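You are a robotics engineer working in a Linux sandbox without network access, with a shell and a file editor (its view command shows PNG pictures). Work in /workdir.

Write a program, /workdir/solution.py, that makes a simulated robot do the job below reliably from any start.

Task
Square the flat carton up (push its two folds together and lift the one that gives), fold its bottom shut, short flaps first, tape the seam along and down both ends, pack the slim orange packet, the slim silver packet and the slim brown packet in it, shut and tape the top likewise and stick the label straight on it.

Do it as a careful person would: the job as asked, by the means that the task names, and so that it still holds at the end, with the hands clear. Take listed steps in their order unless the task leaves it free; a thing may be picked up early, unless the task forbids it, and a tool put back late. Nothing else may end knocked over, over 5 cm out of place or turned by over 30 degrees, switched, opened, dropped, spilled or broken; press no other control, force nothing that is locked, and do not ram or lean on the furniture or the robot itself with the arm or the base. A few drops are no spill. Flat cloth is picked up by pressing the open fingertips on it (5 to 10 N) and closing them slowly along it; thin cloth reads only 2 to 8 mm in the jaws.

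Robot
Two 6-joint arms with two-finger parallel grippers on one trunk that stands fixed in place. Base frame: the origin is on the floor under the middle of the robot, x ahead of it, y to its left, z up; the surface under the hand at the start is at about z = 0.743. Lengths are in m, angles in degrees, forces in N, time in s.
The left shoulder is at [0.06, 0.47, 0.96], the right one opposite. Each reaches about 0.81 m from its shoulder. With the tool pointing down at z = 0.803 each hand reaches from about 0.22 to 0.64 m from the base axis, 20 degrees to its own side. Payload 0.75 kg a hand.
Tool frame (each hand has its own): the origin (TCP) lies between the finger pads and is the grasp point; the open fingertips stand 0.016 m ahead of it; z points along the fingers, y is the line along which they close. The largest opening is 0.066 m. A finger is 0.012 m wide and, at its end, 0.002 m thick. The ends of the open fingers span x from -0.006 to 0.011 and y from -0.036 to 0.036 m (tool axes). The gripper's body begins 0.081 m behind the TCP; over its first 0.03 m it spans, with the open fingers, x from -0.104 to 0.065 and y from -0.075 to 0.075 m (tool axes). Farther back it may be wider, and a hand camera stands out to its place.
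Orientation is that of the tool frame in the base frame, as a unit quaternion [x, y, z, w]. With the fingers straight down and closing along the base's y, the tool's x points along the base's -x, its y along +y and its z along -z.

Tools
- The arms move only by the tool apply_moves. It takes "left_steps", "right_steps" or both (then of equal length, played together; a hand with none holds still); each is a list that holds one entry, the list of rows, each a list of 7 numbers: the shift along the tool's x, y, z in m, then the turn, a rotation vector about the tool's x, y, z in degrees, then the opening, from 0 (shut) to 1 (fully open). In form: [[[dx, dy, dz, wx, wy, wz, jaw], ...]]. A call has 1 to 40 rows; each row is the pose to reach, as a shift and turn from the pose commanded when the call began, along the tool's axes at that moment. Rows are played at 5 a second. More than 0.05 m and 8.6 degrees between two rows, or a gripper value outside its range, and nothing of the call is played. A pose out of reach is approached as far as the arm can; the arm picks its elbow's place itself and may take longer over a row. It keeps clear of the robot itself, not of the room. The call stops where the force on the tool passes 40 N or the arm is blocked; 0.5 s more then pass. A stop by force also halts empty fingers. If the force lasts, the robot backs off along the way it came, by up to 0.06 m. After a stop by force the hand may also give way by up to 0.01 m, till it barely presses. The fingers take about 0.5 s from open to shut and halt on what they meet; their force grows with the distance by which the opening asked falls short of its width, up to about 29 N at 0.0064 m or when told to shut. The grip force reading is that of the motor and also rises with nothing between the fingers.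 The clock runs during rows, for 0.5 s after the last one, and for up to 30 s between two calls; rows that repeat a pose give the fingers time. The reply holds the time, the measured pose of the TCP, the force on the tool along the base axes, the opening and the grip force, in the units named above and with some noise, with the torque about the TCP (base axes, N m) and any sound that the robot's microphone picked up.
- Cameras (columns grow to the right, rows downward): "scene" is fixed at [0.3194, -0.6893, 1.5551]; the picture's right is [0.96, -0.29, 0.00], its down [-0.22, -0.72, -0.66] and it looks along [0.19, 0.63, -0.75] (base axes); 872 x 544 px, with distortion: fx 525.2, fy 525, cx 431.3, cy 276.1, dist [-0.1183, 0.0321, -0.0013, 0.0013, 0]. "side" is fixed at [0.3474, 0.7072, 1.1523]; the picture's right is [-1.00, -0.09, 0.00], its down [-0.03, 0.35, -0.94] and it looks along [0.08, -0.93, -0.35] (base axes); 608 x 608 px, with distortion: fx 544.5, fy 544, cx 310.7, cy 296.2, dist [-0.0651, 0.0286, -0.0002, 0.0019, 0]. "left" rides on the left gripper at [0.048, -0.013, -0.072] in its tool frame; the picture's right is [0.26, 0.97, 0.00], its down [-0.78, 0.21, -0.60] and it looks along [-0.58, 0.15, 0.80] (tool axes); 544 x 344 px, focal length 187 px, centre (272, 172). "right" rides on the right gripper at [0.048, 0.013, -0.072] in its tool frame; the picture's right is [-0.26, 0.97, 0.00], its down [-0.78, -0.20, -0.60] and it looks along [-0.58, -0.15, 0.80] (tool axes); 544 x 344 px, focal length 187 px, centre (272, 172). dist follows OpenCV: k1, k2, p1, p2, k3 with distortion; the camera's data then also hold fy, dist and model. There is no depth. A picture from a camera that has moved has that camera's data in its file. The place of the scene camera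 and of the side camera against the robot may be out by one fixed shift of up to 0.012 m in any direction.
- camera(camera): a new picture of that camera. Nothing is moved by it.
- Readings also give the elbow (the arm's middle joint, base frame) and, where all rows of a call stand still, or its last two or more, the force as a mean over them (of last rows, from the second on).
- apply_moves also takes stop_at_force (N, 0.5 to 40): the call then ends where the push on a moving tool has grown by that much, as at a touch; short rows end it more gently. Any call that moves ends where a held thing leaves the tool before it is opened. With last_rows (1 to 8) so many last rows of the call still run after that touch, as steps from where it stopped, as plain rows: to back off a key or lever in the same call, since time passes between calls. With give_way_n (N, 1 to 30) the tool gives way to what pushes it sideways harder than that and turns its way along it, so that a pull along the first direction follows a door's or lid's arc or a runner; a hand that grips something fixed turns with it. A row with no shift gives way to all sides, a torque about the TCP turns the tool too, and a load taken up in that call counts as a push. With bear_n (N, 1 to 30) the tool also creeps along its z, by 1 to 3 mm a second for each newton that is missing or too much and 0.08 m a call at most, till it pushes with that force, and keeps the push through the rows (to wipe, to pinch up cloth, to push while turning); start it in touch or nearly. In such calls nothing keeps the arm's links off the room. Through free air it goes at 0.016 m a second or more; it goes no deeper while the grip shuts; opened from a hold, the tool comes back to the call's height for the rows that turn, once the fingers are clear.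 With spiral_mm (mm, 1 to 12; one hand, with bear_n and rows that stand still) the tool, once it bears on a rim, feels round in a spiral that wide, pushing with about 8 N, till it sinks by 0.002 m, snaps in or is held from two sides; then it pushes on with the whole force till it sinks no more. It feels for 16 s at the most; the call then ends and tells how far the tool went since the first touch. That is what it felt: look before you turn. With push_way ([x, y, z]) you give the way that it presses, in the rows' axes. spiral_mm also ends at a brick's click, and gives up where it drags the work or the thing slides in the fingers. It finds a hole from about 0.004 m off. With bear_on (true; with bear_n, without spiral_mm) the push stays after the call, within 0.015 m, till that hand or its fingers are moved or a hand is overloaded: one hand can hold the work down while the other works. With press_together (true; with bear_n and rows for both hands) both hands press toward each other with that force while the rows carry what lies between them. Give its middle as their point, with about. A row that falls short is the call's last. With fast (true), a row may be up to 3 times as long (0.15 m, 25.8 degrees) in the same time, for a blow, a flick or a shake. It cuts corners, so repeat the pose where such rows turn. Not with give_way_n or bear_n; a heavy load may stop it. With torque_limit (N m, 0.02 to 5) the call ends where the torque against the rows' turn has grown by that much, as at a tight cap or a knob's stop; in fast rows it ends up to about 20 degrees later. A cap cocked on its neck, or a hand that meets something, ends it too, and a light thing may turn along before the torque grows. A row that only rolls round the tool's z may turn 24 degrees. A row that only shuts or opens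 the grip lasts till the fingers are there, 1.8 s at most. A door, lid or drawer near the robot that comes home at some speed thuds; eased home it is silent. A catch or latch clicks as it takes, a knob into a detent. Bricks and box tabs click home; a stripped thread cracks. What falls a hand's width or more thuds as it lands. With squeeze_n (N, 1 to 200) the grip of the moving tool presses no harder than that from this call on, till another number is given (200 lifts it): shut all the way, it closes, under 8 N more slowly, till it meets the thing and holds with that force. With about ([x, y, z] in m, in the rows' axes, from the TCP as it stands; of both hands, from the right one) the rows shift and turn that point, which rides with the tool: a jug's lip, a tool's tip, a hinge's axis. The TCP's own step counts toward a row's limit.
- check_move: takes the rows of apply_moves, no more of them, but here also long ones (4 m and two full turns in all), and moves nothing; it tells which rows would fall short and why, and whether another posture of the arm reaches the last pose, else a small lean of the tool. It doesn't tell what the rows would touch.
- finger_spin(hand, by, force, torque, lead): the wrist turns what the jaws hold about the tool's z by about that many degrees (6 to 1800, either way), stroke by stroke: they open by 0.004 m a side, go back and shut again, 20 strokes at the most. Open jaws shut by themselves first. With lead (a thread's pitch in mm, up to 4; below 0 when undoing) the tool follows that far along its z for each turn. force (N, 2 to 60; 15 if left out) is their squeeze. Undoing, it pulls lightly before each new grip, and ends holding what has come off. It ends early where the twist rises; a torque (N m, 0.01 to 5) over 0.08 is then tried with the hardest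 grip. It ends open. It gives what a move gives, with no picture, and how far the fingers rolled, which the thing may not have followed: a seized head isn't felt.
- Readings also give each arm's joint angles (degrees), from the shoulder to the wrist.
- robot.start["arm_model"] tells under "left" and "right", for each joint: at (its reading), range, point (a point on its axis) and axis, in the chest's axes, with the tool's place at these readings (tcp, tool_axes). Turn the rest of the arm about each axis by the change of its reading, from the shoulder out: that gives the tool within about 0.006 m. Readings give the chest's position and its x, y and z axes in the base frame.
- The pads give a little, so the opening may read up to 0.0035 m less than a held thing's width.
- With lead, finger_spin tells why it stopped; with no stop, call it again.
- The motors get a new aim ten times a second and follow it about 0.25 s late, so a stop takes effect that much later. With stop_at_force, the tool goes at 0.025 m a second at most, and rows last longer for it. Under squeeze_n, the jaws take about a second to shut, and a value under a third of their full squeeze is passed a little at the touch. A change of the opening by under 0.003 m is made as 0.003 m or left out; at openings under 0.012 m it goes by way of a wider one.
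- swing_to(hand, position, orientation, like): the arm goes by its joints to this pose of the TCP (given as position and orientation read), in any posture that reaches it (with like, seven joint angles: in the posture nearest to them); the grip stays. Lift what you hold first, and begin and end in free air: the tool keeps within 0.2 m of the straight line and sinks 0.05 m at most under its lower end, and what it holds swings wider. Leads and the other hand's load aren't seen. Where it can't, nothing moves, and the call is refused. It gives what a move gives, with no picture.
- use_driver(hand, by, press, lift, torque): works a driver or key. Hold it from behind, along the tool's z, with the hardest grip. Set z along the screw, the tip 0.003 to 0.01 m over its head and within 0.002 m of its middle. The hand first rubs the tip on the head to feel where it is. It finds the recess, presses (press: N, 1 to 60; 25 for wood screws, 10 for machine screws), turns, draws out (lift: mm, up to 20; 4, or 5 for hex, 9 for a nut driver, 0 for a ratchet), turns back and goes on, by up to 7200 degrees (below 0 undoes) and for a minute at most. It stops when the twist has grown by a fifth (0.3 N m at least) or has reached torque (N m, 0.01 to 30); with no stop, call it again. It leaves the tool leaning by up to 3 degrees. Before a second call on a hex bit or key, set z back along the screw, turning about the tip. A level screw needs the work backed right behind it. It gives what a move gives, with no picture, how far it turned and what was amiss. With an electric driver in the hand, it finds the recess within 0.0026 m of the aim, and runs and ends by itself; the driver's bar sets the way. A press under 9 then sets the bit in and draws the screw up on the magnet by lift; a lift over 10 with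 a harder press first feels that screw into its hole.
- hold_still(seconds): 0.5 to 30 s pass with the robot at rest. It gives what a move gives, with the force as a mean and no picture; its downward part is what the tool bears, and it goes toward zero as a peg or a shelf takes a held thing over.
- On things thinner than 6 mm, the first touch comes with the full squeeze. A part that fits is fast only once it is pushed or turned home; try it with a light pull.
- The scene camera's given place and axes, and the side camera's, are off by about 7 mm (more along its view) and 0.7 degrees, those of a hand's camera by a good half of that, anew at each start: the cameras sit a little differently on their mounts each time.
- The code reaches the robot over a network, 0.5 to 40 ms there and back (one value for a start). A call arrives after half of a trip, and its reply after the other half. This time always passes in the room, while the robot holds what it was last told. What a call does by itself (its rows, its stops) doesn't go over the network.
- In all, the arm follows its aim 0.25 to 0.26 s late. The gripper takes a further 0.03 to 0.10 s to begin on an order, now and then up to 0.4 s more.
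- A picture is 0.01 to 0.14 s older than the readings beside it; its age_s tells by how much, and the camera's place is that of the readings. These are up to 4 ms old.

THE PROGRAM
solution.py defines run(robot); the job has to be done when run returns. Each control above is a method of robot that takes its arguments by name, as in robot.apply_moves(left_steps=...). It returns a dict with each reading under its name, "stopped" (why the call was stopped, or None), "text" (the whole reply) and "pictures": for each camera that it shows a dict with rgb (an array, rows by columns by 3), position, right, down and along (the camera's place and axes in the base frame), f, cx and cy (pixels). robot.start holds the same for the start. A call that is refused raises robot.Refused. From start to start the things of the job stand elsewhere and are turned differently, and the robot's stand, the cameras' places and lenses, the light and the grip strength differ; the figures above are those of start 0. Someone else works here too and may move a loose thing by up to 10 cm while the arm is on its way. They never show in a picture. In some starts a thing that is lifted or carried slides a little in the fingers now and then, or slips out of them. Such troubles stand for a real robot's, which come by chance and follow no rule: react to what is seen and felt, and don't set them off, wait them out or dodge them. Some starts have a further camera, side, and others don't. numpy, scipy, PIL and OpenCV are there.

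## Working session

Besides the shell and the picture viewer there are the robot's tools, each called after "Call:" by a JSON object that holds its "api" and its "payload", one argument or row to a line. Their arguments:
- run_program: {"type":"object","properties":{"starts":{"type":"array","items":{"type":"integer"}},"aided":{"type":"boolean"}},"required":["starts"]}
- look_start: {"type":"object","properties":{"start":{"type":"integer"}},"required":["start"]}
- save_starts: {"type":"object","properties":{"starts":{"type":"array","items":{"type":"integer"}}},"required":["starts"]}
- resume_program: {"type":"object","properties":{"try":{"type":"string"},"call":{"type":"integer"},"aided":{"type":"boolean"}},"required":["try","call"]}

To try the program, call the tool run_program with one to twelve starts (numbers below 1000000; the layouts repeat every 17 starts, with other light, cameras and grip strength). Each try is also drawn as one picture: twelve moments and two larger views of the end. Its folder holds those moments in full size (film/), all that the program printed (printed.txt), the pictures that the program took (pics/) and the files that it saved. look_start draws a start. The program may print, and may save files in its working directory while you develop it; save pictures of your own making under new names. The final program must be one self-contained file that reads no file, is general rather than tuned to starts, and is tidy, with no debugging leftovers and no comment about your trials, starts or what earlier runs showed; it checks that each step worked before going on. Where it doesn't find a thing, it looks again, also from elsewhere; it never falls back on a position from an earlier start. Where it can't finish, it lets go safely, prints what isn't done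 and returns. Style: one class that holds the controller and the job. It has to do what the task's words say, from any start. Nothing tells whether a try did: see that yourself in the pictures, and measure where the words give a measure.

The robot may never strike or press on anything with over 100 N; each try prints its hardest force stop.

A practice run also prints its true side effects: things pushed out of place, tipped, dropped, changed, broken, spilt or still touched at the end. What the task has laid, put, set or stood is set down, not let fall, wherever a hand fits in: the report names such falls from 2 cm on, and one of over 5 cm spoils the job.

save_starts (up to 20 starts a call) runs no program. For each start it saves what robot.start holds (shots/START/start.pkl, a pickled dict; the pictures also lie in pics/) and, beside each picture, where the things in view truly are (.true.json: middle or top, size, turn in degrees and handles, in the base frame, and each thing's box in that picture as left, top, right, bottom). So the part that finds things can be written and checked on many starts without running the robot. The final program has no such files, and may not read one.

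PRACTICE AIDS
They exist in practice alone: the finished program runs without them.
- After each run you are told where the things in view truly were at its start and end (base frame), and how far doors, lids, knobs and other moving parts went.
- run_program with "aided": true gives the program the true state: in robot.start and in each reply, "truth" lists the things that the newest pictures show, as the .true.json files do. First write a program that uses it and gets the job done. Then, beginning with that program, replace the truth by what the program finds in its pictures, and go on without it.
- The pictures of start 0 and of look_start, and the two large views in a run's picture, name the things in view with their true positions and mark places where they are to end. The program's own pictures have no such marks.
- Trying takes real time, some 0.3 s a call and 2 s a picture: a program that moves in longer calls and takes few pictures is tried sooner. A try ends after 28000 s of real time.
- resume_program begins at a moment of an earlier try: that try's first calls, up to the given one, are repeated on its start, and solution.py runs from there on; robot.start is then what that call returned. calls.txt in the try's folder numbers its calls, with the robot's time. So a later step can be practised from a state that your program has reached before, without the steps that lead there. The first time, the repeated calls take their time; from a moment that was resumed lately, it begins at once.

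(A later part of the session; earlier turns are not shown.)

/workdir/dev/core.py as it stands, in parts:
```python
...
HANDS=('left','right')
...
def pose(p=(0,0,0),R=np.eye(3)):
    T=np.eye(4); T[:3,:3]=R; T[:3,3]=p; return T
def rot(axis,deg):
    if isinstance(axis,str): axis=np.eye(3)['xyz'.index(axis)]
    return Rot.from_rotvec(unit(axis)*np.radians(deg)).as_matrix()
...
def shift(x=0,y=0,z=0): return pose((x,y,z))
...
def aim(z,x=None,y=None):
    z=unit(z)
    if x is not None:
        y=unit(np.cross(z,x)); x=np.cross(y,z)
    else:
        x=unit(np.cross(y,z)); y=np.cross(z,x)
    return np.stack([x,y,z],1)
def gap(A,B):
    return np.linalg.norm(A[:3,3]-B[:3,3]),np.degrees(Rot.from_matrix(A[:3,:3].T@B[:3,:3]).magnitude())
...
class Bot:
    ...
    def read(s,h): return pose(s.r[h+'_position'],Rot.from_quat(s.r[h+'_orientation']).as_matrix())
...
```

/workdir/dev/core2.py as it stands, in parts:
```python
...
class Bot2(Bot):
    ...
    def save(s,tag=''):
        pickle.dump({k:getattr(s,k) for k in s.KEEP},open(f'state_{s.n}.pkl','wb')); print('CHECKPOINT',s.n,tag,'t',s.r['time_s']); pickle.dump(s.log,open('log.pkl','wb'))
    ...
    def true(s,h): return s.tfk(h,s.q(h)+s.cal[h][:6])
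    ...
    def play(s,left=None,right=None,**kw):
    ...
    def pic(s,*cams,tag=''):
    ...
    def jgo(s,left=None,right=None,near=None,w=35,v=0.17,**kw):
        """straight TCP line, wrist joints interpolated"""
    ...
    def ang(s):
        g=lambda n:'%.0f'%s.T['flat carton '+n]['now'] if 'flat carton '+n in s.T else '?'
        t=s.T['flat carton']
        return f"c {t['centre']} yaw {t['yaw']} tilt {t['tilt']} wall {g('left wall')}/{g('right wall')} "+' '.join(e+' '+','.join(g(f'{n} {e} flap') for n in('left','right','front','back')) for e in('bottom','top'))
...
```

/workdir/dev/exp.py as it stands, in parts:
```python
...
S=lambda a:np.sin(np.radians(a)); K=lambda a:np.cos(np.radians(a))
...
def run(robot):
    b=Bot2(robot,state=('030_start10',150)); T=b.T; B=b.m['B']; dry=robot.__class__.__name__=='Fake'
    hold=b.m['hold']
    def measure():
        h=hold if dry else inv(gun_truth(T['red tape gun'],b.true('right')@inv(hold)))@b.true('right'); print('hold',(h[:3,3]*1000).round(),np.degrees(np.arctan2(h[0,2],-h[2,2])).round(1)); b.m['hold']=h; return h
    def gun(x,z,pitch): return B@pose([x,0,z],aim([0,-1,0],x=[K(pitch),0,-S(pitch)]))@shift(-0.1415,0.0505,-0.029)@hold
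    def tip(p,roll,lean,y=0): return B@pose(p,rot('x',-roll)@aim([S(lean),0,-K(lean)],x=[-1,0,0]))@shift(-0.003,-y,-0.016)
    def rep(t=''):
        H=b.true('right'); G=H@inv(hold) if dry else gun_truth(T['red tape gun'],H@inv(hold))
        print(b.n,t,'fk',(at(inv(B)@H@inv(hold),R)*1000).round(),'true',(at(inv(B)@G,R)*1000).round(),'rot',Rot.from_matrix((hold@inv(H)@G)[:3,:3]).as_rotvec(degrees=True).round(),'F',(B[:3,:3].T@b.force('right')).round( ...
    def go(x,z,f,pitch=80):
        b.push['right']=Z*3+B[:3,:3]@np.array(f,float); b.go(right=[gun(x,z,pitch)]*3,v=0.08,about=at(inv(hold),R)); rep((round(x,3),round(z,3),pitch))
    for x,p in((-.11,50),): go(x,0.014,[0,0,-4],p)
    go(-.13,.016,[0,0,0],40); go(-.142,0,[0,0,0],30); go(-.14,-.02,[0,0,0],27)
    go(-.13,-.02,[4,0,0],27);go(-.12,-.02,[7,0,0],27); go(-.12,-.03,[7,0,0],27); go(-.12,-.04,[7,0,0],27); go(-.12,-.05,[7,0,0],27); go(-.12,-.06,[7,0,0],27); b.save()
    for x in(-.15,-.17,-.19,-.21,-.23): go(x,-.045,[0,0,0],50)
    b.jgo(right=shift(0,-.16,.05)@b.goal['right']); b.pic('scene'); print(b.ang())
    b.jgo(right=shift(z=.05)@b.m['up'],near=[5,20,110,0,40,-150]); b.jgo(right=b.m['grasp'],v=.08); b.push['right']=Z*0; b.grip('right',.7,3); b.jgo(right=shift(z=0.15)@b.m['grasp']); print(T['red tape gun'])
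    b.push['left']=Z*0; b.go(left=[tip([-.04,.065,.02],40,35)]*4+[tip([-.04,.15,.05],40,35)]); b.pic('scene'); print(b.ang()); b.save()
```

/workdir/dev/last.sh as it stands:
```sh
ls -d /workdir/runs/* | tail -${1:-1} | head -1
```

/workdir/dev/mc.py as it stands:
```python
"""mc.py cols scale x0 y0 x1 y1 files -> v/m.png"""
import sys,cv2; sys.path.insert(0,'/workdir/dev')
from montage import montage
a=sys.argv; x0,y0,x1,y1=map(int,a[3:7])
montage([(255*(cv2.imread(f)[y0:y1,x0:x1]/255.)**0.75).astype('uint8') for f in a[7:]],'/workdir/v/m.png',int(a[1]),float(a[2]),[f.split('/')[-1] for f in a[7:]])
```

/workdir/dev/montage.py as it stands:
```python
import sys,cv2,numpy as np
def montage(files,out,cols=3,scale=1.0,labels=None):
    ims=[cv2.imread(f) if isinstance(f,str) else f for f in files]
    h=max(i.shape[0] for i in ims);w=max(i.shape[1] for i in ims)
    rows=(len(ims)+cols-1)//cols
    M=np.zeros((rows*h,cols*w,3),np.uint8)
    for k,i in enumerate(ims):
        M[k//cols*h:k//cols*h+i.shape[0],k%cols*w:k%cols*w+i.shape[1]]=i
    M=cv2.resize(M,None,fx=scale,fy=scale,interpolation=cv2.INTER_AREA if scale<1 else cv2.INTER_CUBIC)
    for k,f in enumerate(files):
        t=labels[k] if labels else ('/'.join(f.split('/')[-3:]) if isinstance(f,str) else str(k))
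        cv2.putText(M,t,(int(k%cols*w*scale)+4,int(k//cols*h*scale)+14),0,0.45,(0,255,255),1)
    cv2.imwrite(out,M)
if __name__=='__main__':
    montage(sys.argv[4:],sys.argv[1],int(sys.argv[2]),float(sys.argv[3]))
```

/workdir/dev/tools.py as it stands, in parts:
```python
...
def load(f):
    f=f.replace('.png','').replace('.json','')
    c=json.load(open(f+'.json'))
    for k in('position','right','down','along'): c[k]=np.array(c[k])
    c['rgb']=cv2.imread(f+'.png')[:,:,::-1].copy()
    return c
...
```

Call:
{"api": "resume_program", "payload": {
  "try": "runs/030_start10",
  "call": 150,
  "aided": true
}}

```text
start 10: the program ran to its end; ended at 302 s after 23 calls; force stops 0; side effects: none; picture: runs/031_start10/film.png
truly, at the start (base frame, m): flat carton middle [0.413, 0.0, 0.746], turned -82.0 degrees; slim orange packet middle [0.299, 0.311, 0.756], turned 91.0 degrees; flat carton inside top [0.369, -0.006, 0.833], turned -82.0 degrees; slim silver packet middle [0.405, 0.243, 0.756], turned -92.0 degrees; slim brown packet middle [0.491, 0.248, 0.756], turned -85.0 degrees; label middle [0.588, 0.278, 0.82], turned -69.0 degrees; flat carton left bottom flap middle [0.319, 0.022, 0.753], turned to 0.0 degrees (shut 90.0, open 0.0); flat carton front bottom flap middle [0.32, -0.013, 0.746], turned to 0.0 degrees (shut 90.0, open 0.0); flat carton left wall middle [0.408, 0.035, 0.753], turned to 2.0 degrees (shut 90.0, open 0.0); flat carton back bottom flap middle [0.344, -0.181, 0.756], turned to 0.0 degrees (shut 90.0, open 0.0); flat carton back wall middle [0.437, -0.168, 0.756], turned to 178.0 degrees (shut 90.0, open 0.0); flat carton left top flap middle [0.497, 0.047, 0.753], turned to 0.0 degrees (shut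 90.0, open 0.0); flat carton front top flap middle [0.506, 0.013, 0.746], turned to 0.0 degrees (shut 90.0, open 0.0); flat carton right bottom flap middle [0.352, -0.215, 0.749], turned to -0.0 degrees (shut 90.0, open 0.0); flat carton right wall middle [0.441, -0.203, 0.749], turned to 2.0 degrees (shut 90.0, open 0.0); flat carton back top flap middle [0.529, -0.155, 0.756], turned to 0.0 degrees (shut 90.0, open 0.0)
truly, at the end (base frame, m): flat carton middle [0.386, -0.166, 0.881], turned -26.0 degrees; slim orange packet middle [0.299, 0.311, 0.756], turned 91.0 degrees; flat carton inside top [0.424, -0.088, 0.926], turned -26.0 degrees; slim silver packet middle [0.405, 0.243, 0.756], turned -92.0 degrees; slim brown packet middle [0.491, 0.248, 0.756], turned -85.0 degrees; label middle [0.588, 0.278, 0.82], turned -69.0 degrees; flat carton back bottom flap middle [0.444, -0.049, 0.931], turned to 90.4 degrees (shut 90.0, open 0.0); flat carton back wall middle [0.462, -0.01, 0.881], turned to 90.6 degrees (shut 90.0, open 0.0); red tape gun middle [0.502, -0.41, 0.774], turned -3.0 degrees; flat carton left bottom flap middle [0.353, -0.054, 0.927], turned to 91.3 degrees (shut 90.0, open 0.0); flat carton left wall middle [0.314, -0.035, 0.881], turned to 89.4 degrees (shut 90.0, open 0.0); flat carton right bottom flap middle [0.495, -0.122, 0.927], turned to 91.6 degrees (shut 90.0, open 0.0); flat carton front bottom flap middle [0.405, -0.127, 0.932], turned to 90.3 degrees (shut 90.0, open 0.0); flat carton back top flap middle [0.462, -0.011, 0.787], turned to 1.8 degrees (shut 90.0, open 0.0); flat carton right wall middle [0.534, -0.14, 0.881], turned to 89.4 degrees (shut 90.0, open 0.0); flat carton left top flap middle [0.314, -0.035,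 0.791], turned to -0.0 degrees (shut 90.0, open 0.0)
truly, parts that move: flat carton left bottom flap turns from 90 (shut) to 0 (open) degrees: 0 at the start, 0 to 91.7 on the way, 91.3 at the end; flat carton front bottom flap turns from 90 (shut) to 0 (open) degrees: 0 at the start, 0 to 90.4 on the way, 90.3 at the end; flat carton left wall turns from 90 (shut) to 0 (open) degrees: 2 at the start, 2 to 89.5 on the way, 89.4 at the end; flat carton back bottom flap turns from 90 (shut) to 0 (open) degrees: 0 at the start, 0 to 90.4 on the way, 90.4 at the end; flat carton back wall turns from 90 (shut) to 0 (open) degrees: 178 at the start, 90.5 to 178 on the way, 90.6 at the end; flat carton left top flap turns from 90 (shut) to 0 (open) degrees: 0 at the start, 0 to 0 on the way, -0 at the end; flat carton front top flap turns from 90 (shut) to 0 (open) degrees: 0 at the start, 0 to 2 on the way, 2 at the end; flat carton right bottom flap turns from 90 (shut) to 0 (open) degrees: -0 at the start, -0 to 91.6 on the way, 91.6 at the end
```

```bash
cd /workdir; cat $(sh dev/last.sh)/out.txt | cut -c1-170;  python dev/mc.py 3 1.5 380 100 700 380 $(sh dev/last.sh)/p*scene*.png
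```

```text
   >> 151 heard: rip, rip, rip
151 (-0.11, 0.014, 50) fk [-107.   -2.   12.] true [-103.   -4.   14.] rot [-1. -0.  1.] F [ 1. -3. -1.] M -0.21 [0.385, -0.168] [-46.  63.  20.]
152 (-0.13, 0.016, 40) fk [-132.   -1.   15.] true [-129.   -3.   15.] rot [-0.  0.  0.] F [ 2. -4. -5.] M 0.38 [0.385, -0.168] [-57.  70.  28.]
153 (-0.142, 0, 30) fk [-146.   -2.   -2.] true [-142.   -2.   -1.] rot [-0.  0. -0.] F [-0.  0. -3.] M 0.41 [0.385, -0.168] [-66.  76.  34.]
154 (-0.14, -0.02, 27) fk [-143.    0.  -21.] true [-140.   -1.  -21.] rot [-1.  0. -0.] F [ 0.  0. -3.] M 0.4 [0.385, -0.168] [-70.  76.  38.]
155 (-0.13, -0.02, 27) fk [-135.    1.  -26.] true [-137.   -3.  -30.] rot [-0. -0. -2.] F [-6.  3. -4.] M 0.8 [0.385, -0.168] [-70.  74.  39.]
   >> 156 heard: snap, rip
156 (-0.12, -0.02, 27) fk [-123.    2.  -27.] true [-137.   -3.  -46.] rot [ 1. -1. -7.] F [-7.  4. -3.] M 0.99 [0.385, -0.168] [-70.  73.  40.]
157 (-0.12, -0.03, 27) fk [-123.    0.  -37.] true [-137.   -4.  -55.] rot [ 1. -1. -7.] F [-6.  0. -3.] M 1.09 [0.385, -0.168] [-71.  73.  41.]
158 (-0.12, -0.04, 27) fk [-123.   -0.  -45.] true [-137.   -5.  -64.] rot [ 1. -1. -7.] F [-6.  1. -2.] M 1.05 [0.385, -0.168] [-71.  73.  42.]
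159 (-0.12, -0.05, 27) fk [-123.   -0.  -57.] true [-136.   -4.  -74.] rot [ 1. -1. -7.] F [-6.  0. -2.] M 1.01 [0.385, -0.168] [-72.  72.  44.]
160 (-0.12, -0.06, 27) fk [-123.    0.  -66.] true [-137.   -5.  -85.] rot [ 1. -1. -7.] F [-7.  0. -2.] M 1.11 [0.385, -0.168] [-72.  72.  46.]
CHECKPOINT 160  t 278.1
161 (-0.15, -0.045, 50) fk [-150.   -0.  -48.] true [-168.   -2.  -59.] rot [ 0.  0. -7.] F [-0. -0. -6.] M 0.27 [0.385, -0.168] [-52.  62.  33.]
162 (-0.17, -0.045, 50) fk [-171.   -1.  -47.] true [-189.   -4.  -58.] rot [ 1. -0. -7.] F [ 2. -4. -5.] M 0.26 [0.385, -0.168] [-51.  64.  34.]
163 (-0.19, -0.045, 50) fk [-192.   -1.  -47.] true [-209.   -4.  -58.] rot [ 0. -0. -6.] F [ 2. -4. -5.] M 0.23 [0.385, -0.168] [-51.  66.  35.]
   >> 164 heard: snap
164 (-0.21, -0.045, 50) fk [-212.   -2.  -47.] true [-230.   -4.  -57.] rot [ 0. -0. -7.] F [ 2. -4. -5.] M 0.22 [0.385, -0.168] [-51.  69.  36.]
165 (-0.23, -0.045, 50) fk [-232.   -2.  -47.] true [-250.   -4.  -57.] rot [-0.  0. -7.] F [ 3. -4. -5.] M 0.22 [0.385, -0.168] [-51.  71.  36.]
c [0.385, -0.168, 0.881] yaw -26.0 tilt 90 wall 89/89 bottom 91,92,90,90 top -0,0,2,0
{'name': 'red tape gun', 'centre': [0.502, -0.41, 0.774], 'size': [0.307, 0.125, 0.058], 'yaw': -3.0, 'tilt': 0, 'foot_top_z': [0.745, 0.803], 'handles': [[0.408, -0.423,
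c [0.386, -0.166, 0.881] yaw -26.0 tilt 90 wall 89/89 bottom 91,92,90,90 top -0,0,2,2
CHECKPOINT 173  t 302.3
```

View /workdir/v/m.png

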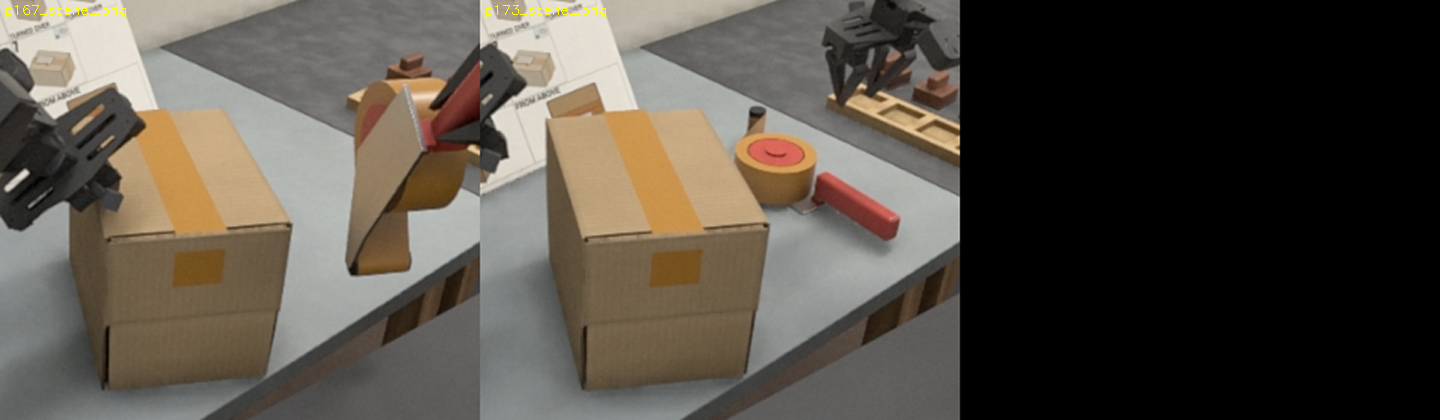

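```bash
cd /workdir; python dev/mc.py 4 6 330 265 390 345 runs/028_start10/p147_side_.png runs/028_start10/p156_side_.png runs/030_start10/p169_side_.png runs/027_start10/p153_side_.png
```

```text
(no output)
```

View /workdir/v/m.png

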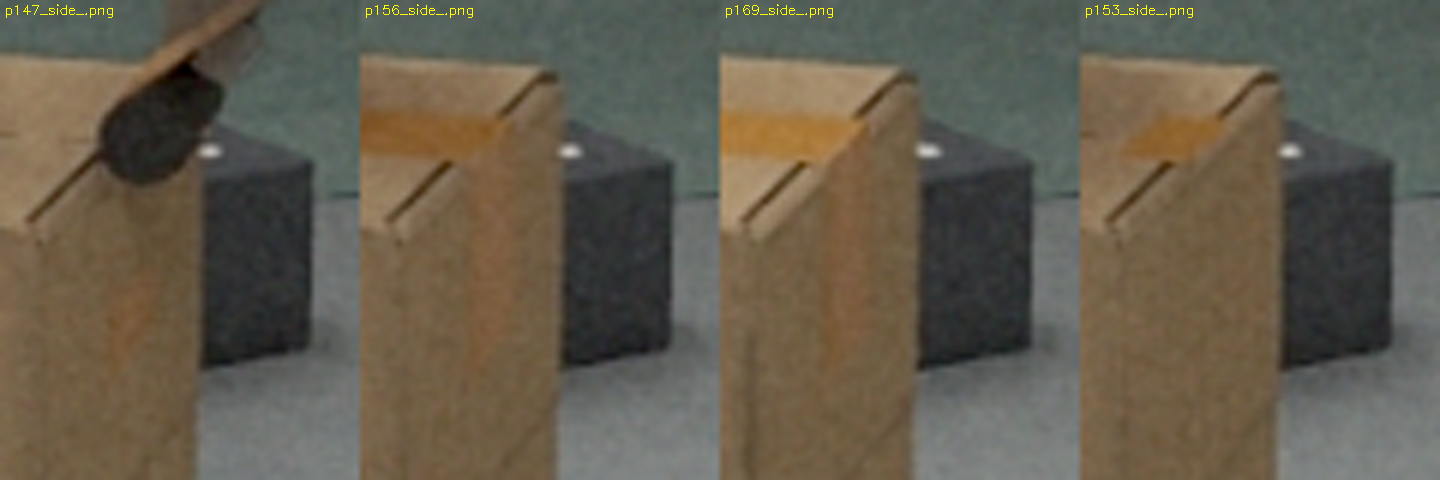

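```bash
cd /workdir/dev
python - <<'EOF'
s=open('exp.py').read()
a=s.index("    for x,p in"); e=s.index("    for x in(-.15")
s=s[:a]+'''    go(-.10,0.014,[0,0,-4],50); go(-.125,0.014,[0,0,-4],45); go(-.13,0.016,[0,0,0],30); b.save()
    go(-.142,0.01,[0,0,0],15); go(-.14,0.0,[0,0,0],12)
    go(-.13,0,[4,0,0],12);go(-.125,0,[7,0,0],12); go(-.125,-.01,[7,0,0],12); go(-.125,-.02,[7,0,0],12); go(-.125,-.035,[7,0,0],12); b.save()
'''+s[e:].replace("(-.15,-.17,-.19,-.21,-.23): go(x,-.045,[0,0,0],50)","(-.23,): go(x,-.02,[0,0,0],50)")
open('exp.py','w').write(s)
EOF
python dry.py 2>&1 | tail -14
```

```text
dry ok 35
```

Call:
{"api": "resume_program", "payload": {
  "try": "runs/030_start10",
  "call": 150,
  "aided": true
}}

```text
start 10: the program ran to its end; ended at 299 s after 19 calls; force stops 0; side effects: none; picture: runs/032_start10/film.png
truly, at the start (base frame, m): flat carton middle [0.413, 0.0, 0.746], turned -82.0 degrees; slim orange packet middle [0.299, 0.311, 0.756], turned 91.0 degrees; flat carton inside top [0.369, -0.006, 0.833], turned -82.0 degrees; slim silver packet middle [0.405, 0.243, 0.756], turned -92.0 degrees; slim brown packet middle [0.491, 0.248, 0.756], turned -85.0 degrees; label middle [0.588, 0.278, 0.82], turned -69.0 degrees; flat carton left bottom flap middle [0.319, 0.022, 0.753], turned to 0.0 degrees (shut 90.0, open 0.0); flat carton front bottom flap middle [0.32, -0.013, 0.746], turned to 0.0 degrees (shut 90.0, open 0.0); flat carton left wall middle [0.408, 0.035, 0.753], turned to 2.0 degrees (shut 90.0, open 0.0); flat carton back bottom flap middle [0.344, -0.181, 0.756], turned to 0.0 degrees (shut 90.0, open 0.0); flat carton back wall middle [0.437, -0.168, 0.756], turned to 178.0 degrees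 (shut 90.0, open 0.0); flat carton left top flap middle [0.497, 0.047, 0.753], turned to 0.0 degrees (shut 90.0, open 0.0); flat carton front top flap middle [0.506, 0.013, 0.746], turned to 0.0 degrees (shut 90.0, open 0.0); flat carton right bottom flap middle [0.352, -0.215, 0.749], turned to -0.0 degrees (shut 90.0, open 0.0); flat carton right wall middle [0.441, -0.203, 0.749], turned to 2.0 degrees (shut 90.0, open 0.0); flat carton back top flap middle [0.529, -0.155, 0.756], turned to 0.0 degrees (shut 90.0, open 0.0)
truly, at the end (base frame, m): flat carton middle [0.387, -0.166, 0.881], turned -25.0 degrees; slim orange packet middle [0.299, 0.311, 0.756], turned 91.0 degrees; flat carton inside top [0.424, -0.088, 0.926], turned -25.0 degrees; slim silver packet middle [0.405, 0.243, 0.756], turned -92.0 degrees; slim brown packet middle [0.491, 0.248, 0.756], turned -85.0 degrees; label middle [0.588, 0.278, 0.82], turned -69.0 degrees; flat carton back bottom flap middle [0.444, -0.049, 0.931], turned to 90.4 degrees (shut 90.0, open 0.0); flat carton back wall middle [0.463, -0.01, 0.881], turned to 90.6 degrees (shut 90.0, open 0.0); red tape gun middle [0.502, -0.411, 0.774], turned -2.0 degrees; flat carton left bottom flap middle [0.354, -0.055, 0.927], turned to 91.3 degrees (shut 90.0, open 0.0); flat carton left wall middle [0.315, -0.036, 0.881], turned to 89.4 degrees (shut 90.0, open 0.0); flat carton right bottom flap middle [0.496, -0.122, 0.927], turned to 91.6 degrees (shut 90.0, open 0.0); flat carton front bottom flap middle [0.405, -0.127, 0.932], turned to 90.3 degrees (shut 90.0, open 0.0); flat carton back top flap middle [0.462, -0.011, 0.787], turned to 1.8 degrees (shut 90.0, open 0.0); flat carton right wall middle [0.535, -0.14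, 0.881], turned to 89.4 degrees (shut 90.0, open 0.0); flat carton left top flap middle [0.315, -0.036, 0.791], turned to -0.0 degrees (shut 90.0, open 0.0)
truly, parts that move: flat carton left bottom flap turns from 90 (shut) to 0 (open) degrees: 0 at the start, 0 to 91.7 on the way, 91.3 at the end; flat carton front bottom flap turns from 90 (shut) to 0 (open) degrees: 0 at the start, 0 to 90.4 on the way, 90.3 at the end; flat carton left wall turns from 90 (shut) to 0 (open) degrees: 2 at the start, 2 to 89.4 on the way, 89.4 at the end; flat carton back bottom flap turns from 90 (shut) to 0 (open) degrees: 0 at the start, 0 to 90.4 on the way, 90.4 at the end; flat carton back wall turns from 90 (shut) to 0 (open) degrees: 178 at the start, 90.6 to 178 on the way, 90.6 at the end; flat carton left top flap turns from 90 (shut) to 0 (open) degrees: 0 at the start, 0 to 0 on the way, -0 at the end; flat carton front top flap turns from 90 (shut) to 0 (open) degrees: 0 at the start, 0 to 0 on the way, 0 at the end; flat carton right bottom flap turns from 90 (shut) to 0 (open) degrees: -0 at the start, -0 to 91.6 on the way, 91.6 at the end
```

```bash
cd /workdir; cat $(sh dev/last.sh)/out.txt | cut -c1-170;  python dev/mc.py 3 1.5 380 100 700 380 $(sh dev/last.sh)/p*scene*.png
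```

```text
   >> 151 heard: rip, rip, rip
151 (-0.1, 0.014, 50) fk [-94.  -3.  13.] true [-91.  -3.  12.] rot [-0.  0.  0.] F [ 1. -3. -0.] M -0.31 [0.385, -0.168] [-46.  62.  19.]
   >> 152 heard: rip
152 (-0.125, 0.014, 45) fk [-123.   -1.   12.] true [-119.   -4.   12.] rot [-1.  0.  0.] F [ 2. -3. -1.] M -0.17 [0.385, -0.168] [-52.  67.  24.]
153 (-0.13, 0.016, 30) fk [-133.   -0.   15.] true [-130.   -1.   14.] rot [-0.  0. -0.] F [ 0. -0. -3.] M 0.42 [0.385, -0.168] [-66.  75.  32.]
CHECKPOINT 153  t 270.0
154 (-0.142, 0.01, 15) fk [-144.   -1.    7.] true [-142.   -2.    8.] rot [-0.  0. -0.] F [ 3. -4. -4.] M 0.41 [0.385, -0.168] [-76.  84.  35.]
155 (-0.14, 0.0, 12) fk [-141.   -1.   -2.] true [-139.   -3.   -2.] rot [-1.  0. -0.] F [-0.  0. -3.] M 0.41 [0.385, -0.168] [-79.  85.  38.]
   >> 156 heard: rip
156 (-0.13, 0, 12) fk [-137.    2.   -5.] true [-136.   -3.   -8.] rot [-0. -1. -1.] F [-8.  4. -6.] M 0.6 [0.385, -0.168] [-80.  83.  39.]
157 (-0.125, 0, 12) fk [-133.    3.   -6.] true [-135.   -5.  -15.] rot [-0. -2. -3.] F [-11.   4.  -5.] M 0.78 [0.386, -0.168] [-80.  83.  39.]
   >> 158 heard: rip
158 (-0.125, -0.01, 12) fk [-132.    4.  -15.] true [-135.   -4.  -25.] rot [ 1. -2. -3.] F [-8.  0. -2.] M 0.89 [0.386, -0.168] [-80.  83.  41.]
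159 (-0.125, -0.02, 12) fk [-131.    3.  -24.] true [-135.   -5.  -35.] rot [ 1. -2. -4.] F [-7.  0. -2.] M 0.81 [0.386, -0.168] [-80.  83.  42.]
   >> 160 heard: rip
160 (-0.125, -0.035, 12) fk [-131.    3.  -40.] true [-135.   -5.  -51.] rot [ 1. -2. -4.] F [-7. -0. -2.] M 0.81 [0.386, -0.168] [-81.  82.  44.]
CHECKPOINT 160  t 278.7
   >> 161 heard: snap
161 (-0.23, -0.02, 50) fk [-233.    0.  -24.] true [-241.   -3.  -29.] rot [-1. -0. -4.] F [-0.  0. -6.] M 0.28 [0.386, -0.168] [-49.  73.  32.]
c [0.386, -0.168, 0.881] yaw -25.0 tilt 90 wall 89/89 bottom 91,92,90,90 top -0,0,2,0
{'name': 'red tape gun', 'centre': [0.502, -0.411, 0.774], 'size': [0.307, 0.125, 0.058], 'yaw': -2.0, 'tilt': 0, 'foot_top_z': [0.745, 0.803], 'handles': [[0.408, -0.424
c [0.387, -0.166, 0.881] yaw -25.0 tilt 90 wall 89/89 bottom 91,92,90,90 top -0,0,2,2
CHECKPOINT 169  t 298.9
```

View /workdir/v/m.png

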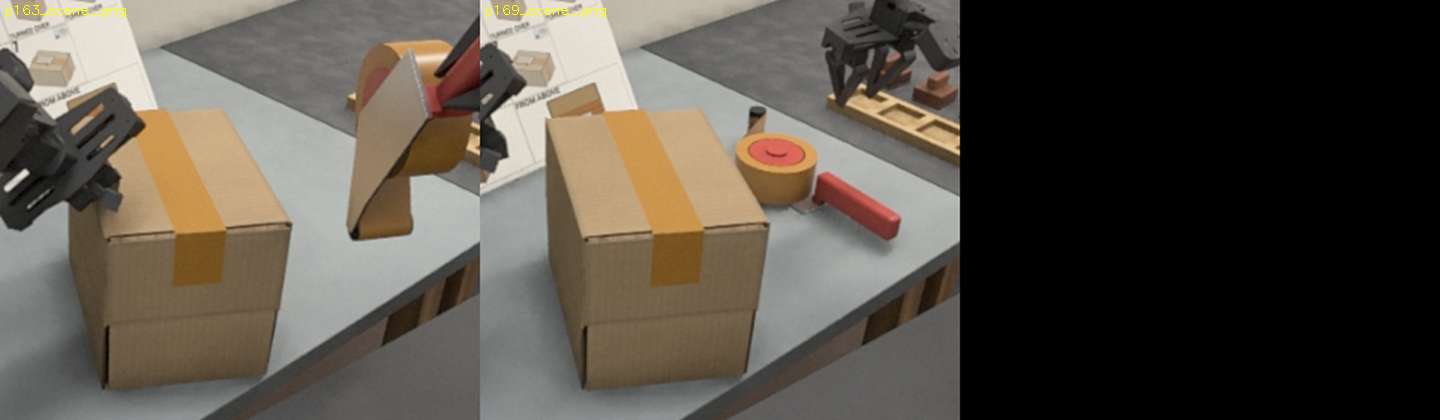

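```bash
cd /workdir/dev
python - <<'EOF'
s=open('exp.py').read()
s=s.replace("'030_start10',150","'032_start10',160")
a=s.index("    go(-.10,0.014"); e=s.index("    for x in(-.23")
s=s[:a]+'''    for p in(22,32,42,52): go(-.118,-.025,[7,0,0],p)
'''+s[e:]+'''
    t=T['flat carton']; C=pose([*t['centre'][:2],0.881],rot('z',t['yaw']))@shift(0,0.0865)
    def hands(C,out,tilt=0):
        return {h:C@pose([0,sg*(0.088+out),0],aim([0,-sg*K(tilt),-S(tilt)],x=[0,0,-1]))@shift(-0.003,0,-0.016) for h,sg in(('left',1),('right',-1))}
    b.jgo(**hands(shift(z=.08)@C,0.07,25),jaw=1); b.rep()
    b.go(**hands(C,0.02)); b.go(**hands(C,0),v=0.05); b.rep(); print(b.ang())
    b.push={'left':-C[:3,1]*6,'right':C[:3,1]*6}; b.play(**{h:[x]*3 for h,x in b.goal.items()}); b.pic('scene')
    C1=shift(z=0.07)@C; b.go(**hands(C1,0),v=0.1); print(b.ang())
    for a in(90,180):
        C2=pose([.44,-.09,C1[2,3]],rot('z',-20)@rot('y',a)); b.go(**hands(C2,0),v=0.1,w=30); b.rep(); print(b.ang())
    C2[2,3]=0.745+0.053
    b.go(**hands(C2,0),v=0.06); b.rep(); print(b.ang()); b.pic('scene')
    b.push={h:np.zeros(3) for h in HANDS}; b.play(**{h:[x]*3 for h,x in b.goal.items()})
    b.go(**hands(C2,0.04),v=0.08); b.jgo(**hands(shift(z=.15)@C2,.07,-40)); b.pic('scene'); print(b.ang()); b.save()
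'''
open('exp.py','w').write(s)
EOF
python dry.py 2>&1 | tail -14; tail -15 /tmp/dry/out.txt | grep " p " | cut -c1-200
```

```text
Traceback (most recent call last):
  File "/workdir/dev/dry.py", line 44, in <module>
    g={}; exec(compile(src,'/workdir/dev/exp.py','exec'),g); f=Fake(start,m and f'/workdir/runs/{m.group(1)}/state_{m.group(2)}.pkl'); g['run'](f); print('dry ok',round(f.t),file=out)
                                                                                                                                       ~~~~~~~~^^^
  File "/workdir/dev/exp.py", line 32, in run
    b.go(**hands(C2,0),v=0.06); b.rep(); print(b.ang()); b.pic('scene')
    ~~~~^^^^^^^^^^^^^^^^^^^^^^
  File "/workdir/dev/core.py", line 118, in go
    return s.play(**P,**kw)
           ~~~~~~^^^^^^^^^^
  File "/workdir/dev/core2.py", line 42, in play
    if q is None or np.abs(q-s.qg[h]).max()>40: raise RuntimeError(f'no ik {h} {T[:3,3]} {s.qg[h]} {q}')
                                                ^^^^^^^^^^^^^^^^^^^^^^^^^^^^^^^^^^^^^^^^^^^^^^^^^^^^^^^^
RuntimeError: no ik left [0.4756 0.0077 0.8421] [30.0501 68.289  54.5097 95.4837 81.5649 56.7967] None
174  l p 0.497,0.064,0.987 e 2,-1,16 r -2.5,-1.7,-0.3 F 0,0,0 w 66.0 q 26,49,50,65,84,-99
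174  r p 0.350,-0.242,0.979 e -1,2,9 r 0.9,-0.9,0.2 F 0,0,0 w 66.0 q 13,-9,142,103,48,-124
176  l p 0.470,0.001,0.901 e 3,-4,17 r -2.2,-1.2,0.5 F 0,0,0 w 66.0 q 31,66,51,92,84,-117
176  r p 0.381,-0.180,0.889 e 3,4,5 r 0.9,-0.8,0.3 F 0,0,0 w 66.0 q 21,32,136,142,85,-169
180  l p 0.462,-0.009,0.976 e -16,-15,25 r -2.1,-1.7,-1.7 F 0,0,0 w 66.0 q 33,54,58,93,80,-23
180  r p 0.408,-0.181,0.960 e 1,7,9 r 1.1,-1.3,1.3 F 0,0,0 w 66.0 q 16,21,130,128,77,-63
181  l p 0.459,-0.008,0.974 e -16,-16,26 r -2.3,-1.6,-1.6 F 0,0,0 w 66.0 q 33,54,59,94,80,65
181  r p 0.401,-0.180,0.953 e -4,8,5 r 1.1,-0.4,1.2 F 0,0,0 w 66.0 q 17,21,131,129,77,26
```

```bash
cd /workdir/dev; python - <<'EOF'
s=open('exp.py').read()
s=s.replace("aim([0,-sg*K(tilt),-S(tilt)],x=[0,0,-1])","aim([0,-sg*K(tilt),-S(tilt)],x=[0,0,1])")
s=s.replace("b.go(**hands(C,0.02)); b.go(**hands(C,0),v=0.05)","b.go(**hands(C,0.02,20)); b.go(**hands(C,0,20),v=0.05)")
s=s.replace("for a in(90,180)","for a in(-90,-180)").replace("b.go(**hands(C2,0),v=0.06)","b.go(**hands(C2,0,-30),v=0.06)").replace("hands(C2,0.04)","hands(C2,0.04,-30)")
open('exp.py','w').write(s)
EOF
python dry.py 2>&1 | tail -14; cat > lay.py <<'EOF'
import json,glob
from core import *
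W=330; im=np.full((W*3,W*6,3),255,np.uint8)
for s in range(17):
    T={}
    for f in glob.glob(f'/workdir/shots/{s}/pics/*.true.json'):
        for t in json.load(open(f))['things']: T[t['name']]=t
    o=np.array([s%6*W,s//6*W]); px=lambda p:(o+np.array([W/2-p[1]*250,W-10-p[0]*250])).astype(int)
    def rect(c,yaw,a,b,col,x0=None):
        P=[(pose([*c[:2],0],rot('z',yaw))@[x,y,0,1])[:2] for x,y in((-a if x0 is None else x0,-b),(a,-b),(a,b),(-a if x0 is None else x0,b))]
        cv2.polylines(im,[np.array([px(p) for p in P])],True,col,1,cv2.LINE_AA)
    for k,t in T.items():
        if k=='flat carton': rect(t['centre'],t['yaw'],.29,.137,(0,120,200),-.12)
        elif 'flat carton' not in k and 'size' in t and 'centre' in t and abs(t['centre'][1])<.62 and t['centre'][0]<1.1: rect(t['centre'],t['yaw'],t['size'][0]/2,t['size'][1]/2,(200,0,0) if 'packet' in k else (0,0,0))
    rect((.44,-.09),-25,.123,.088,(0,160,0))
    for y in(.47,-.47): cv2.circle(im,px((.06,y)),4,(0,0,0))
    cv2.putText(im,str(s),o+[5,20],0,.6,(0,0,0)); cv2.rectangle(im,o,o+W,(200,200,200))
cv2.imwrite('/workdir/v/m.png',im)
EOF
python lay.py
```

```text
dry ok 53
```

View /workdir/v/m.png

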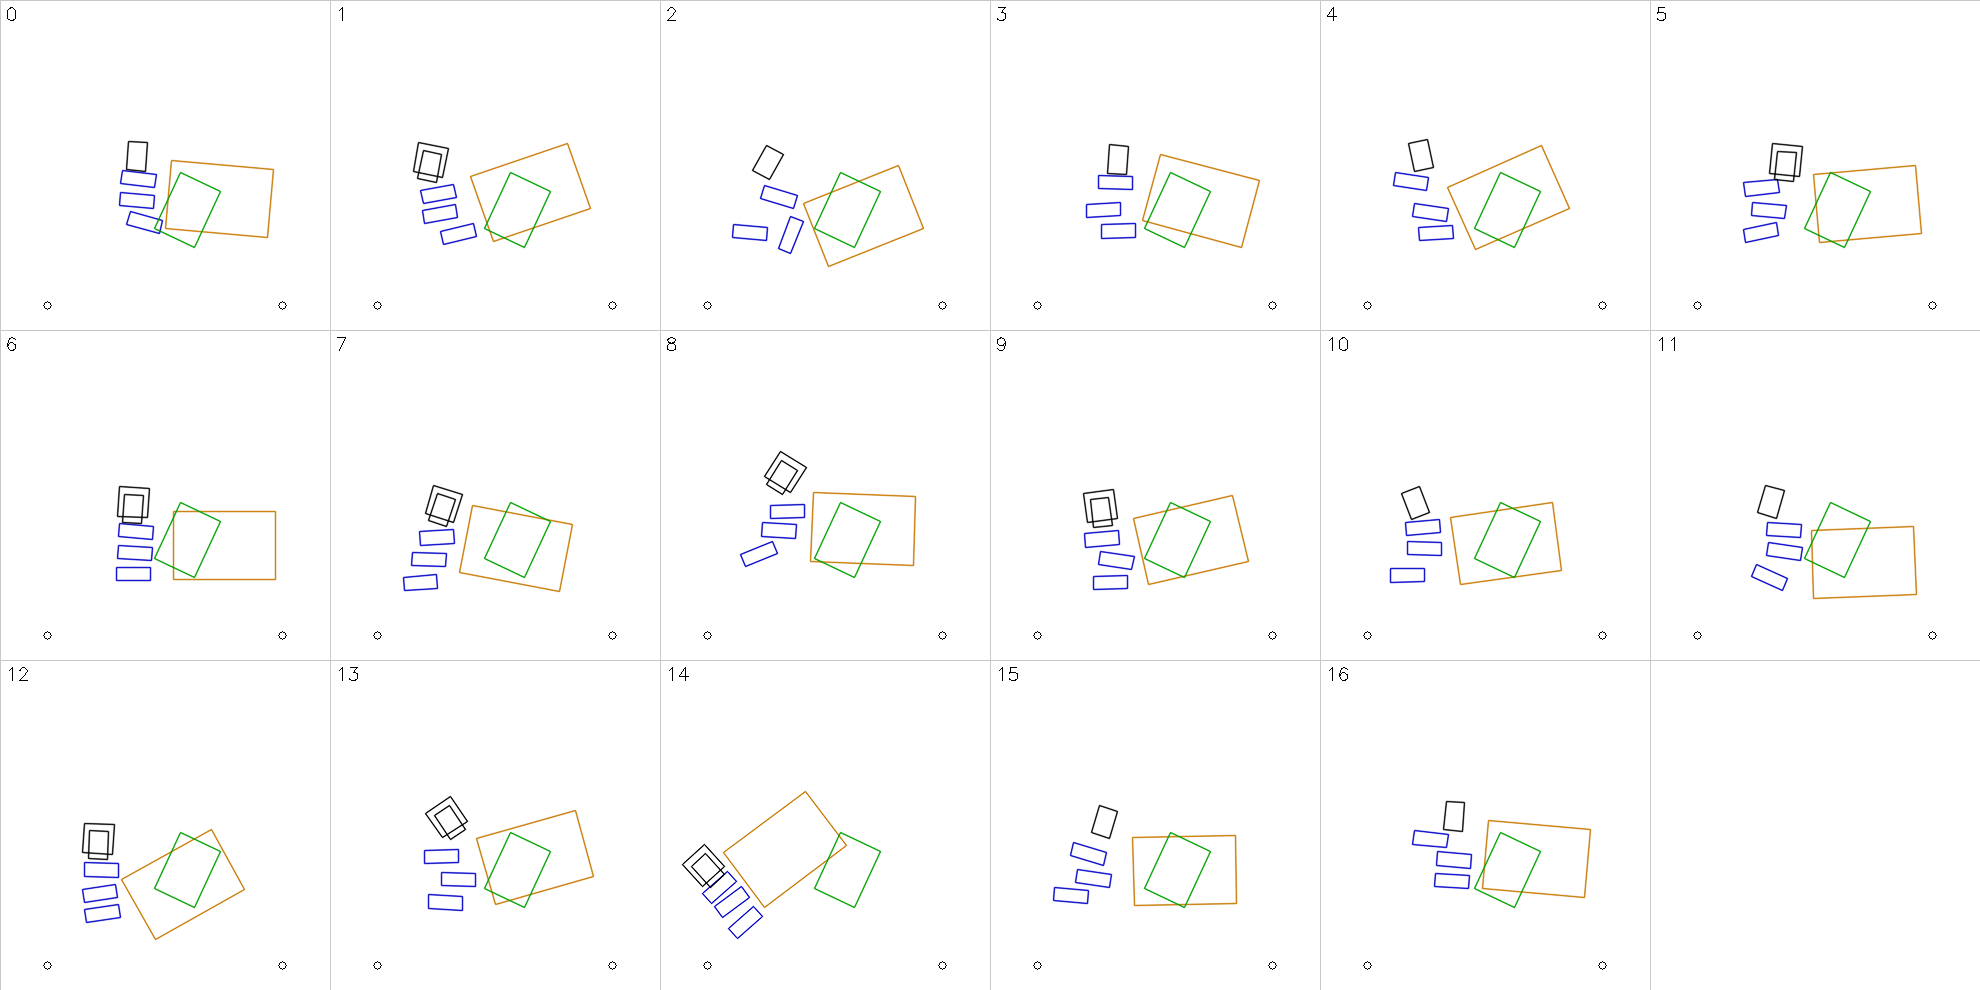

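Call:
{"api": "resume_program", "payload": {
  "try": "runs/032_start10",
  "call": 160,
  "aided": true
}}

```text
start 10: the program ran to its end; ended at 333 s after 28 calls; force stops 0; side effects: none; picture: runs/033_start10/film.png
truly, at the start (base frame, m): flat carton middle [0.413, 0.0, 0.746], turned -82.0 degrees; slim orange packet middle [0.299, 0.311, 0.756], turned 91.0 degrees; flat carton inside top [0.369, -0.006, 0.833], turned -82.0 degrees; slim silver packet middle [0.405, 0.243, 0.756], turned -92.0 degrees; slim brown packet middle [0.491, 0.248, 0.756], turned -85.0 degrees; label middle [0.588, 0.278, 0.82], turned -69.0 degrees; flat carton left bottom flap middle [0.319, 0.022, 0.753], turned to 0.0 degrees (shut 90.0, open 0.0); flat carton front bottom flap middle [0.32, -0.013, 0.746], turned to 0.0 degrees (shut 90.0, open 0.0); flat carton left wall middle [0.408, 0.035, 0.753], turned to 2.0 degrees (shut 90.0, open 0.0); flat carton back bottom flap middle [0.344, -0.181, 0.756], turned to 0.0 degrees (shut 90.0, open 0.0); flat carton back wall middle [0.437, -0.168, 0.756], turned to 178.0 degrees (shut 90.0, open 0.0); flat carton left top flap middle [0.497, 0.047, 0.753], turned to 0.0 degrees (shut 90.0, open 0.0); flat carton front top flap middle [0.506, 0.013, 0.746], turned to 0.0 degrees (shut 90.0, open 0.0); flat carton right bottom flap middle [0.352, -0.215, 0.749], turned to -0.0 degrees (shut 90.0, open 0.0); flat carton right wall middle [0.441, -0.203, 0.749], turned to 2.0 degrees (shut 90.0, open 0.0); flat carton back top flap middle [0.529, -0.155, 0.756], turned to 0.0 degrees (shut 90.0, open 0.0)
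truly, at the end (base frame, m): flat carton middle [0.413, -0.17, 0.797], turned 160.0 degrees; slim orange packet middle [0.299, 0.311, 0.756], turned 91.0 degrees; slim silver packet middle [0.405, 0.243, 0.756], turned -92.0 degrees; slim brown packet middle [0.491, 0.248, 0.756], turned -85.0 degrees; label middle [0.588, 0.278, 0.82], turned -69.0 degrees; flat carton back top flap middle [0.47, -0.007, 0.891], turned to 1.2 degrees (shut 90.0, open 0.0); flat carton front top flap middle [0.413, -0.169, 0.891], turned to 0.5 degrees (shut 90.0, open 0.0); flat carton back wall middle [0.47, -0.006, 0.797], turned to 90.6 degrees (shut 90.0, open 0.0); flat carton right top flap middle [0.327, -0.047, 0.887], turned to -0.1 degrees (shut 90.0, open 0.0); flat carton left top flap middle [0.556, -0.129, 0.887], turned to 0.1 degrees (shut 90.0, open 0.0); flat carton back bottom flap middle [0.456, -0.046, 0.747], turned to 90.3 degrees (shut 90.0, open 0.0); flat carton front bottom flap middle [0.427, -0.129, 0.747], turned to 90.2 degrees (shut 90.0, open 0.0); flat carton right wall middle [0.327, -0.047, 0.797], turned to 89.4 degrees (shut 90.0, open 0.0); flat carton left wall middle [0.556, -0.129, 0.797], turned to 89.4 degrees (shut 90.0, open 0.0); flat carton right bottom flap middle [0.368, -0.061, 0.751], turned to 90.6 degrees (shut 90.0, open 0.0); flat carton left bottom flap middle [0.515, -0.115, 0.751], turned to 90.4 degrees (shut 90.0, open 0.0)
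truly, parts that move: flat carton left bottom flap turns from 90 (shut) to 0 (open) degrees: 0 at the start, 0 to 91.7 on the way, 90.4 at the end; flat carton front bottom flap turns from 90 (shut) to 0 (open) degrees: 0 at the start, 0 to 90.4 on the way, 90.2 at the end; flat carton left wall turns from 90 (shut) to 0 (open) degrees: 2 at the start, 2 to 89.4 on the way, 89.4 at the end; flat carton back bottom flap turns from 90 (shut) to 0 (open) degrees: 0 at the start, 0 to 90.4 on the way, 90.3 at the end; flat carton back wall turns from 90 (shut) to 0 (open) degrees: 178 at the start, 90.6 to 178 on the way, 90.6 at the end; flat carton left top flap turns from 90 (shut) to 0 (open) degrees: 0 at the start, 0 to 0.1 on the way, 0.1 at the end; flat carton front top flap turns from 90 (shut) to 0 (open) degrees: 0 at the start, 0 to 0.5 on the way, 0.5 at the end; flat carton right bottom flap turns from 90 (shut) to 0 (open) degrees: -0 at the start, -0 to 91.6 on the way, 90.6 at the end
```

```bash
cd /workdir; cat $(sh dev/last.sh)/out.txt | cut -c1-150
```

```text
161 (-0.118, -0.025, 22) fk [-123.    1.  -35.] true [-135.   -7.  -52.] rot [ 1. -2. -7.] F [-9.  3. -5.] M 1.04 [0.386, -0.168] [-74.  76.  42.]
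162 (-0.118, -0.025, 32) fk [-120.    1.  -33.] true [-136.   -7.  -48.] rot [ 1. -2. -7.] F [-7.  4. -5.] M 1.04 [0.386, -0.168] [-67.  70.  39.]
   >> 163 heard: snap
163 (-0.118, -0.025, 42) fk [-119.    2.  -30.] true [-137.   -5.  -43.] rot [ 1. -2. -7.] F [-6.  3. -5.] M 0.83 [0.386, -0.168] [-58.  64.  34.]
164 (-0.118, -0.025, 52) fk [-121.    1.  -31.] true [-141.   -7.  -40.] rot [ 1. -2. -7.] F [-5.  1. -7.] M 1.01 [0.386, -0.168] [-46.  58.  28.]
165 (-0.23, -0.02, 50) fk [-232.   -2.  -21.] true [-245.   -4.  -28.] rot [-0.  0. -5.] F [ 3. -4. -5.] M 0.3 [0.386, -0.168] [-50.  74.  32.]
c [0.386, -0.168, 0.881] yaw -25.0 tilt 90 wall 89/89 bottom 91,92,90,90 top -0,0,2,0
{'name': 'red tape gun', 'centre': [0.5, -0.41, 0.774], 'size': [0.307, 0.125, 0.058], 'yaw': -3.0, 'tilt': 0, 'foot_top_z': [0.745, 0.803], 'handles'
c [0.387, -0.167, 0.881] yaw -25.0 tilt 90 wall 89/89 bottom 91,92,90,90 top -0,0,2,2
CHECKPOINT 173  t 303.6
175  l p 0.495,0.066,0.968 e -2,-3,3 r -1.1,-0.5,-0.2 F -5,3,0 w 65.6 q 26,49,52,64,83,80
175  r p 0.352,-0.246,0.967 e 2,0,2 r -0.2,-0.5,0.4 F 4,-0,-2 w 66.0 q 12,-7,142,103,48,54
177  l p 0.471,0.009,0.885 e 4,3,2 r -1.0,-0.2,0.4 F -4,5,1 w 65.6 q 32,59,54,72,76,72
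177  r p 0.380,-0.185,0.882 e 1,-2,-1 r -0.0,0.1,-0.1 F -4,-4,1 w 66.0 q 22,18,137,134,55,24
c [0.387, -0.166, 0.881] yaw -25.0 tilt 90 wall 89/89 bottom 91,92,90,90 top -0,0,0,1
c [0.386, -0.164, 0.942] yaw -24.0 tilt 90 wall 89/89 bottom 91,92,90,90 top -0,0,0,1
181  l p 0.480,0.008,0.951 e 2,1,-0 r -0.5,-0.0,0.3 F 6,4,-2 w 65.6 q 30,57,58,93,80,-23
181  r p 0.408,-0.188,0.948 e 0,0,-3 r -0.2,0.4,0.2 F -5,-7,-0 w 66.0 q 16,22,131,128,76,-63
c [0.42, -0.174, 0.947] yaw 34.0 tilt 91 wall 89/89 bottom 91,91,90,90 top -0,0,0,1
182  l p 0.477,0.008,0.953 e 1,-0,-1 r -0.8,-0.3,0.3 F 5,4,-2 w 65.6 q 30,56,60,93,80,-114
182  r p 0.408,-0.190,0.955 e 4,-2,1 r 0.4,0.1,-0.3 F 1,-6,-3 w 65.6 q 16,20,131,128,76,-152
c [0.415, -0.174, 0.96] yaw 160.0 tilt 90 wall 89/89 bottom 91,91,90,90 top -0,0,0,1
183  l p 0.482,0.009,0.811 e 8,4,2 r -0.9,-0.8,0.6 F 2,8,1 w 65.6 q 33,62,55,66,65,-108
183  r p 0.408,-0.185,0.808 e 2,-1,-0 r -0.2,-0.4,0.2 F -5,-8,2 w 65.6 q 20,31,126,122,49,-153
c [0.413, -0.17, 0.797] yaw 160.0 tilt 90 wall 89/89 bottom 90,91,90,90 top 0,-0,0,1
c [0.413, -0.17, 0.797] yaw 160.0 tilt 90 wall 89/89 bottom 90,91,90,90 top 0,-0,0,1
CHECKPOINT 188  t 333.3
```

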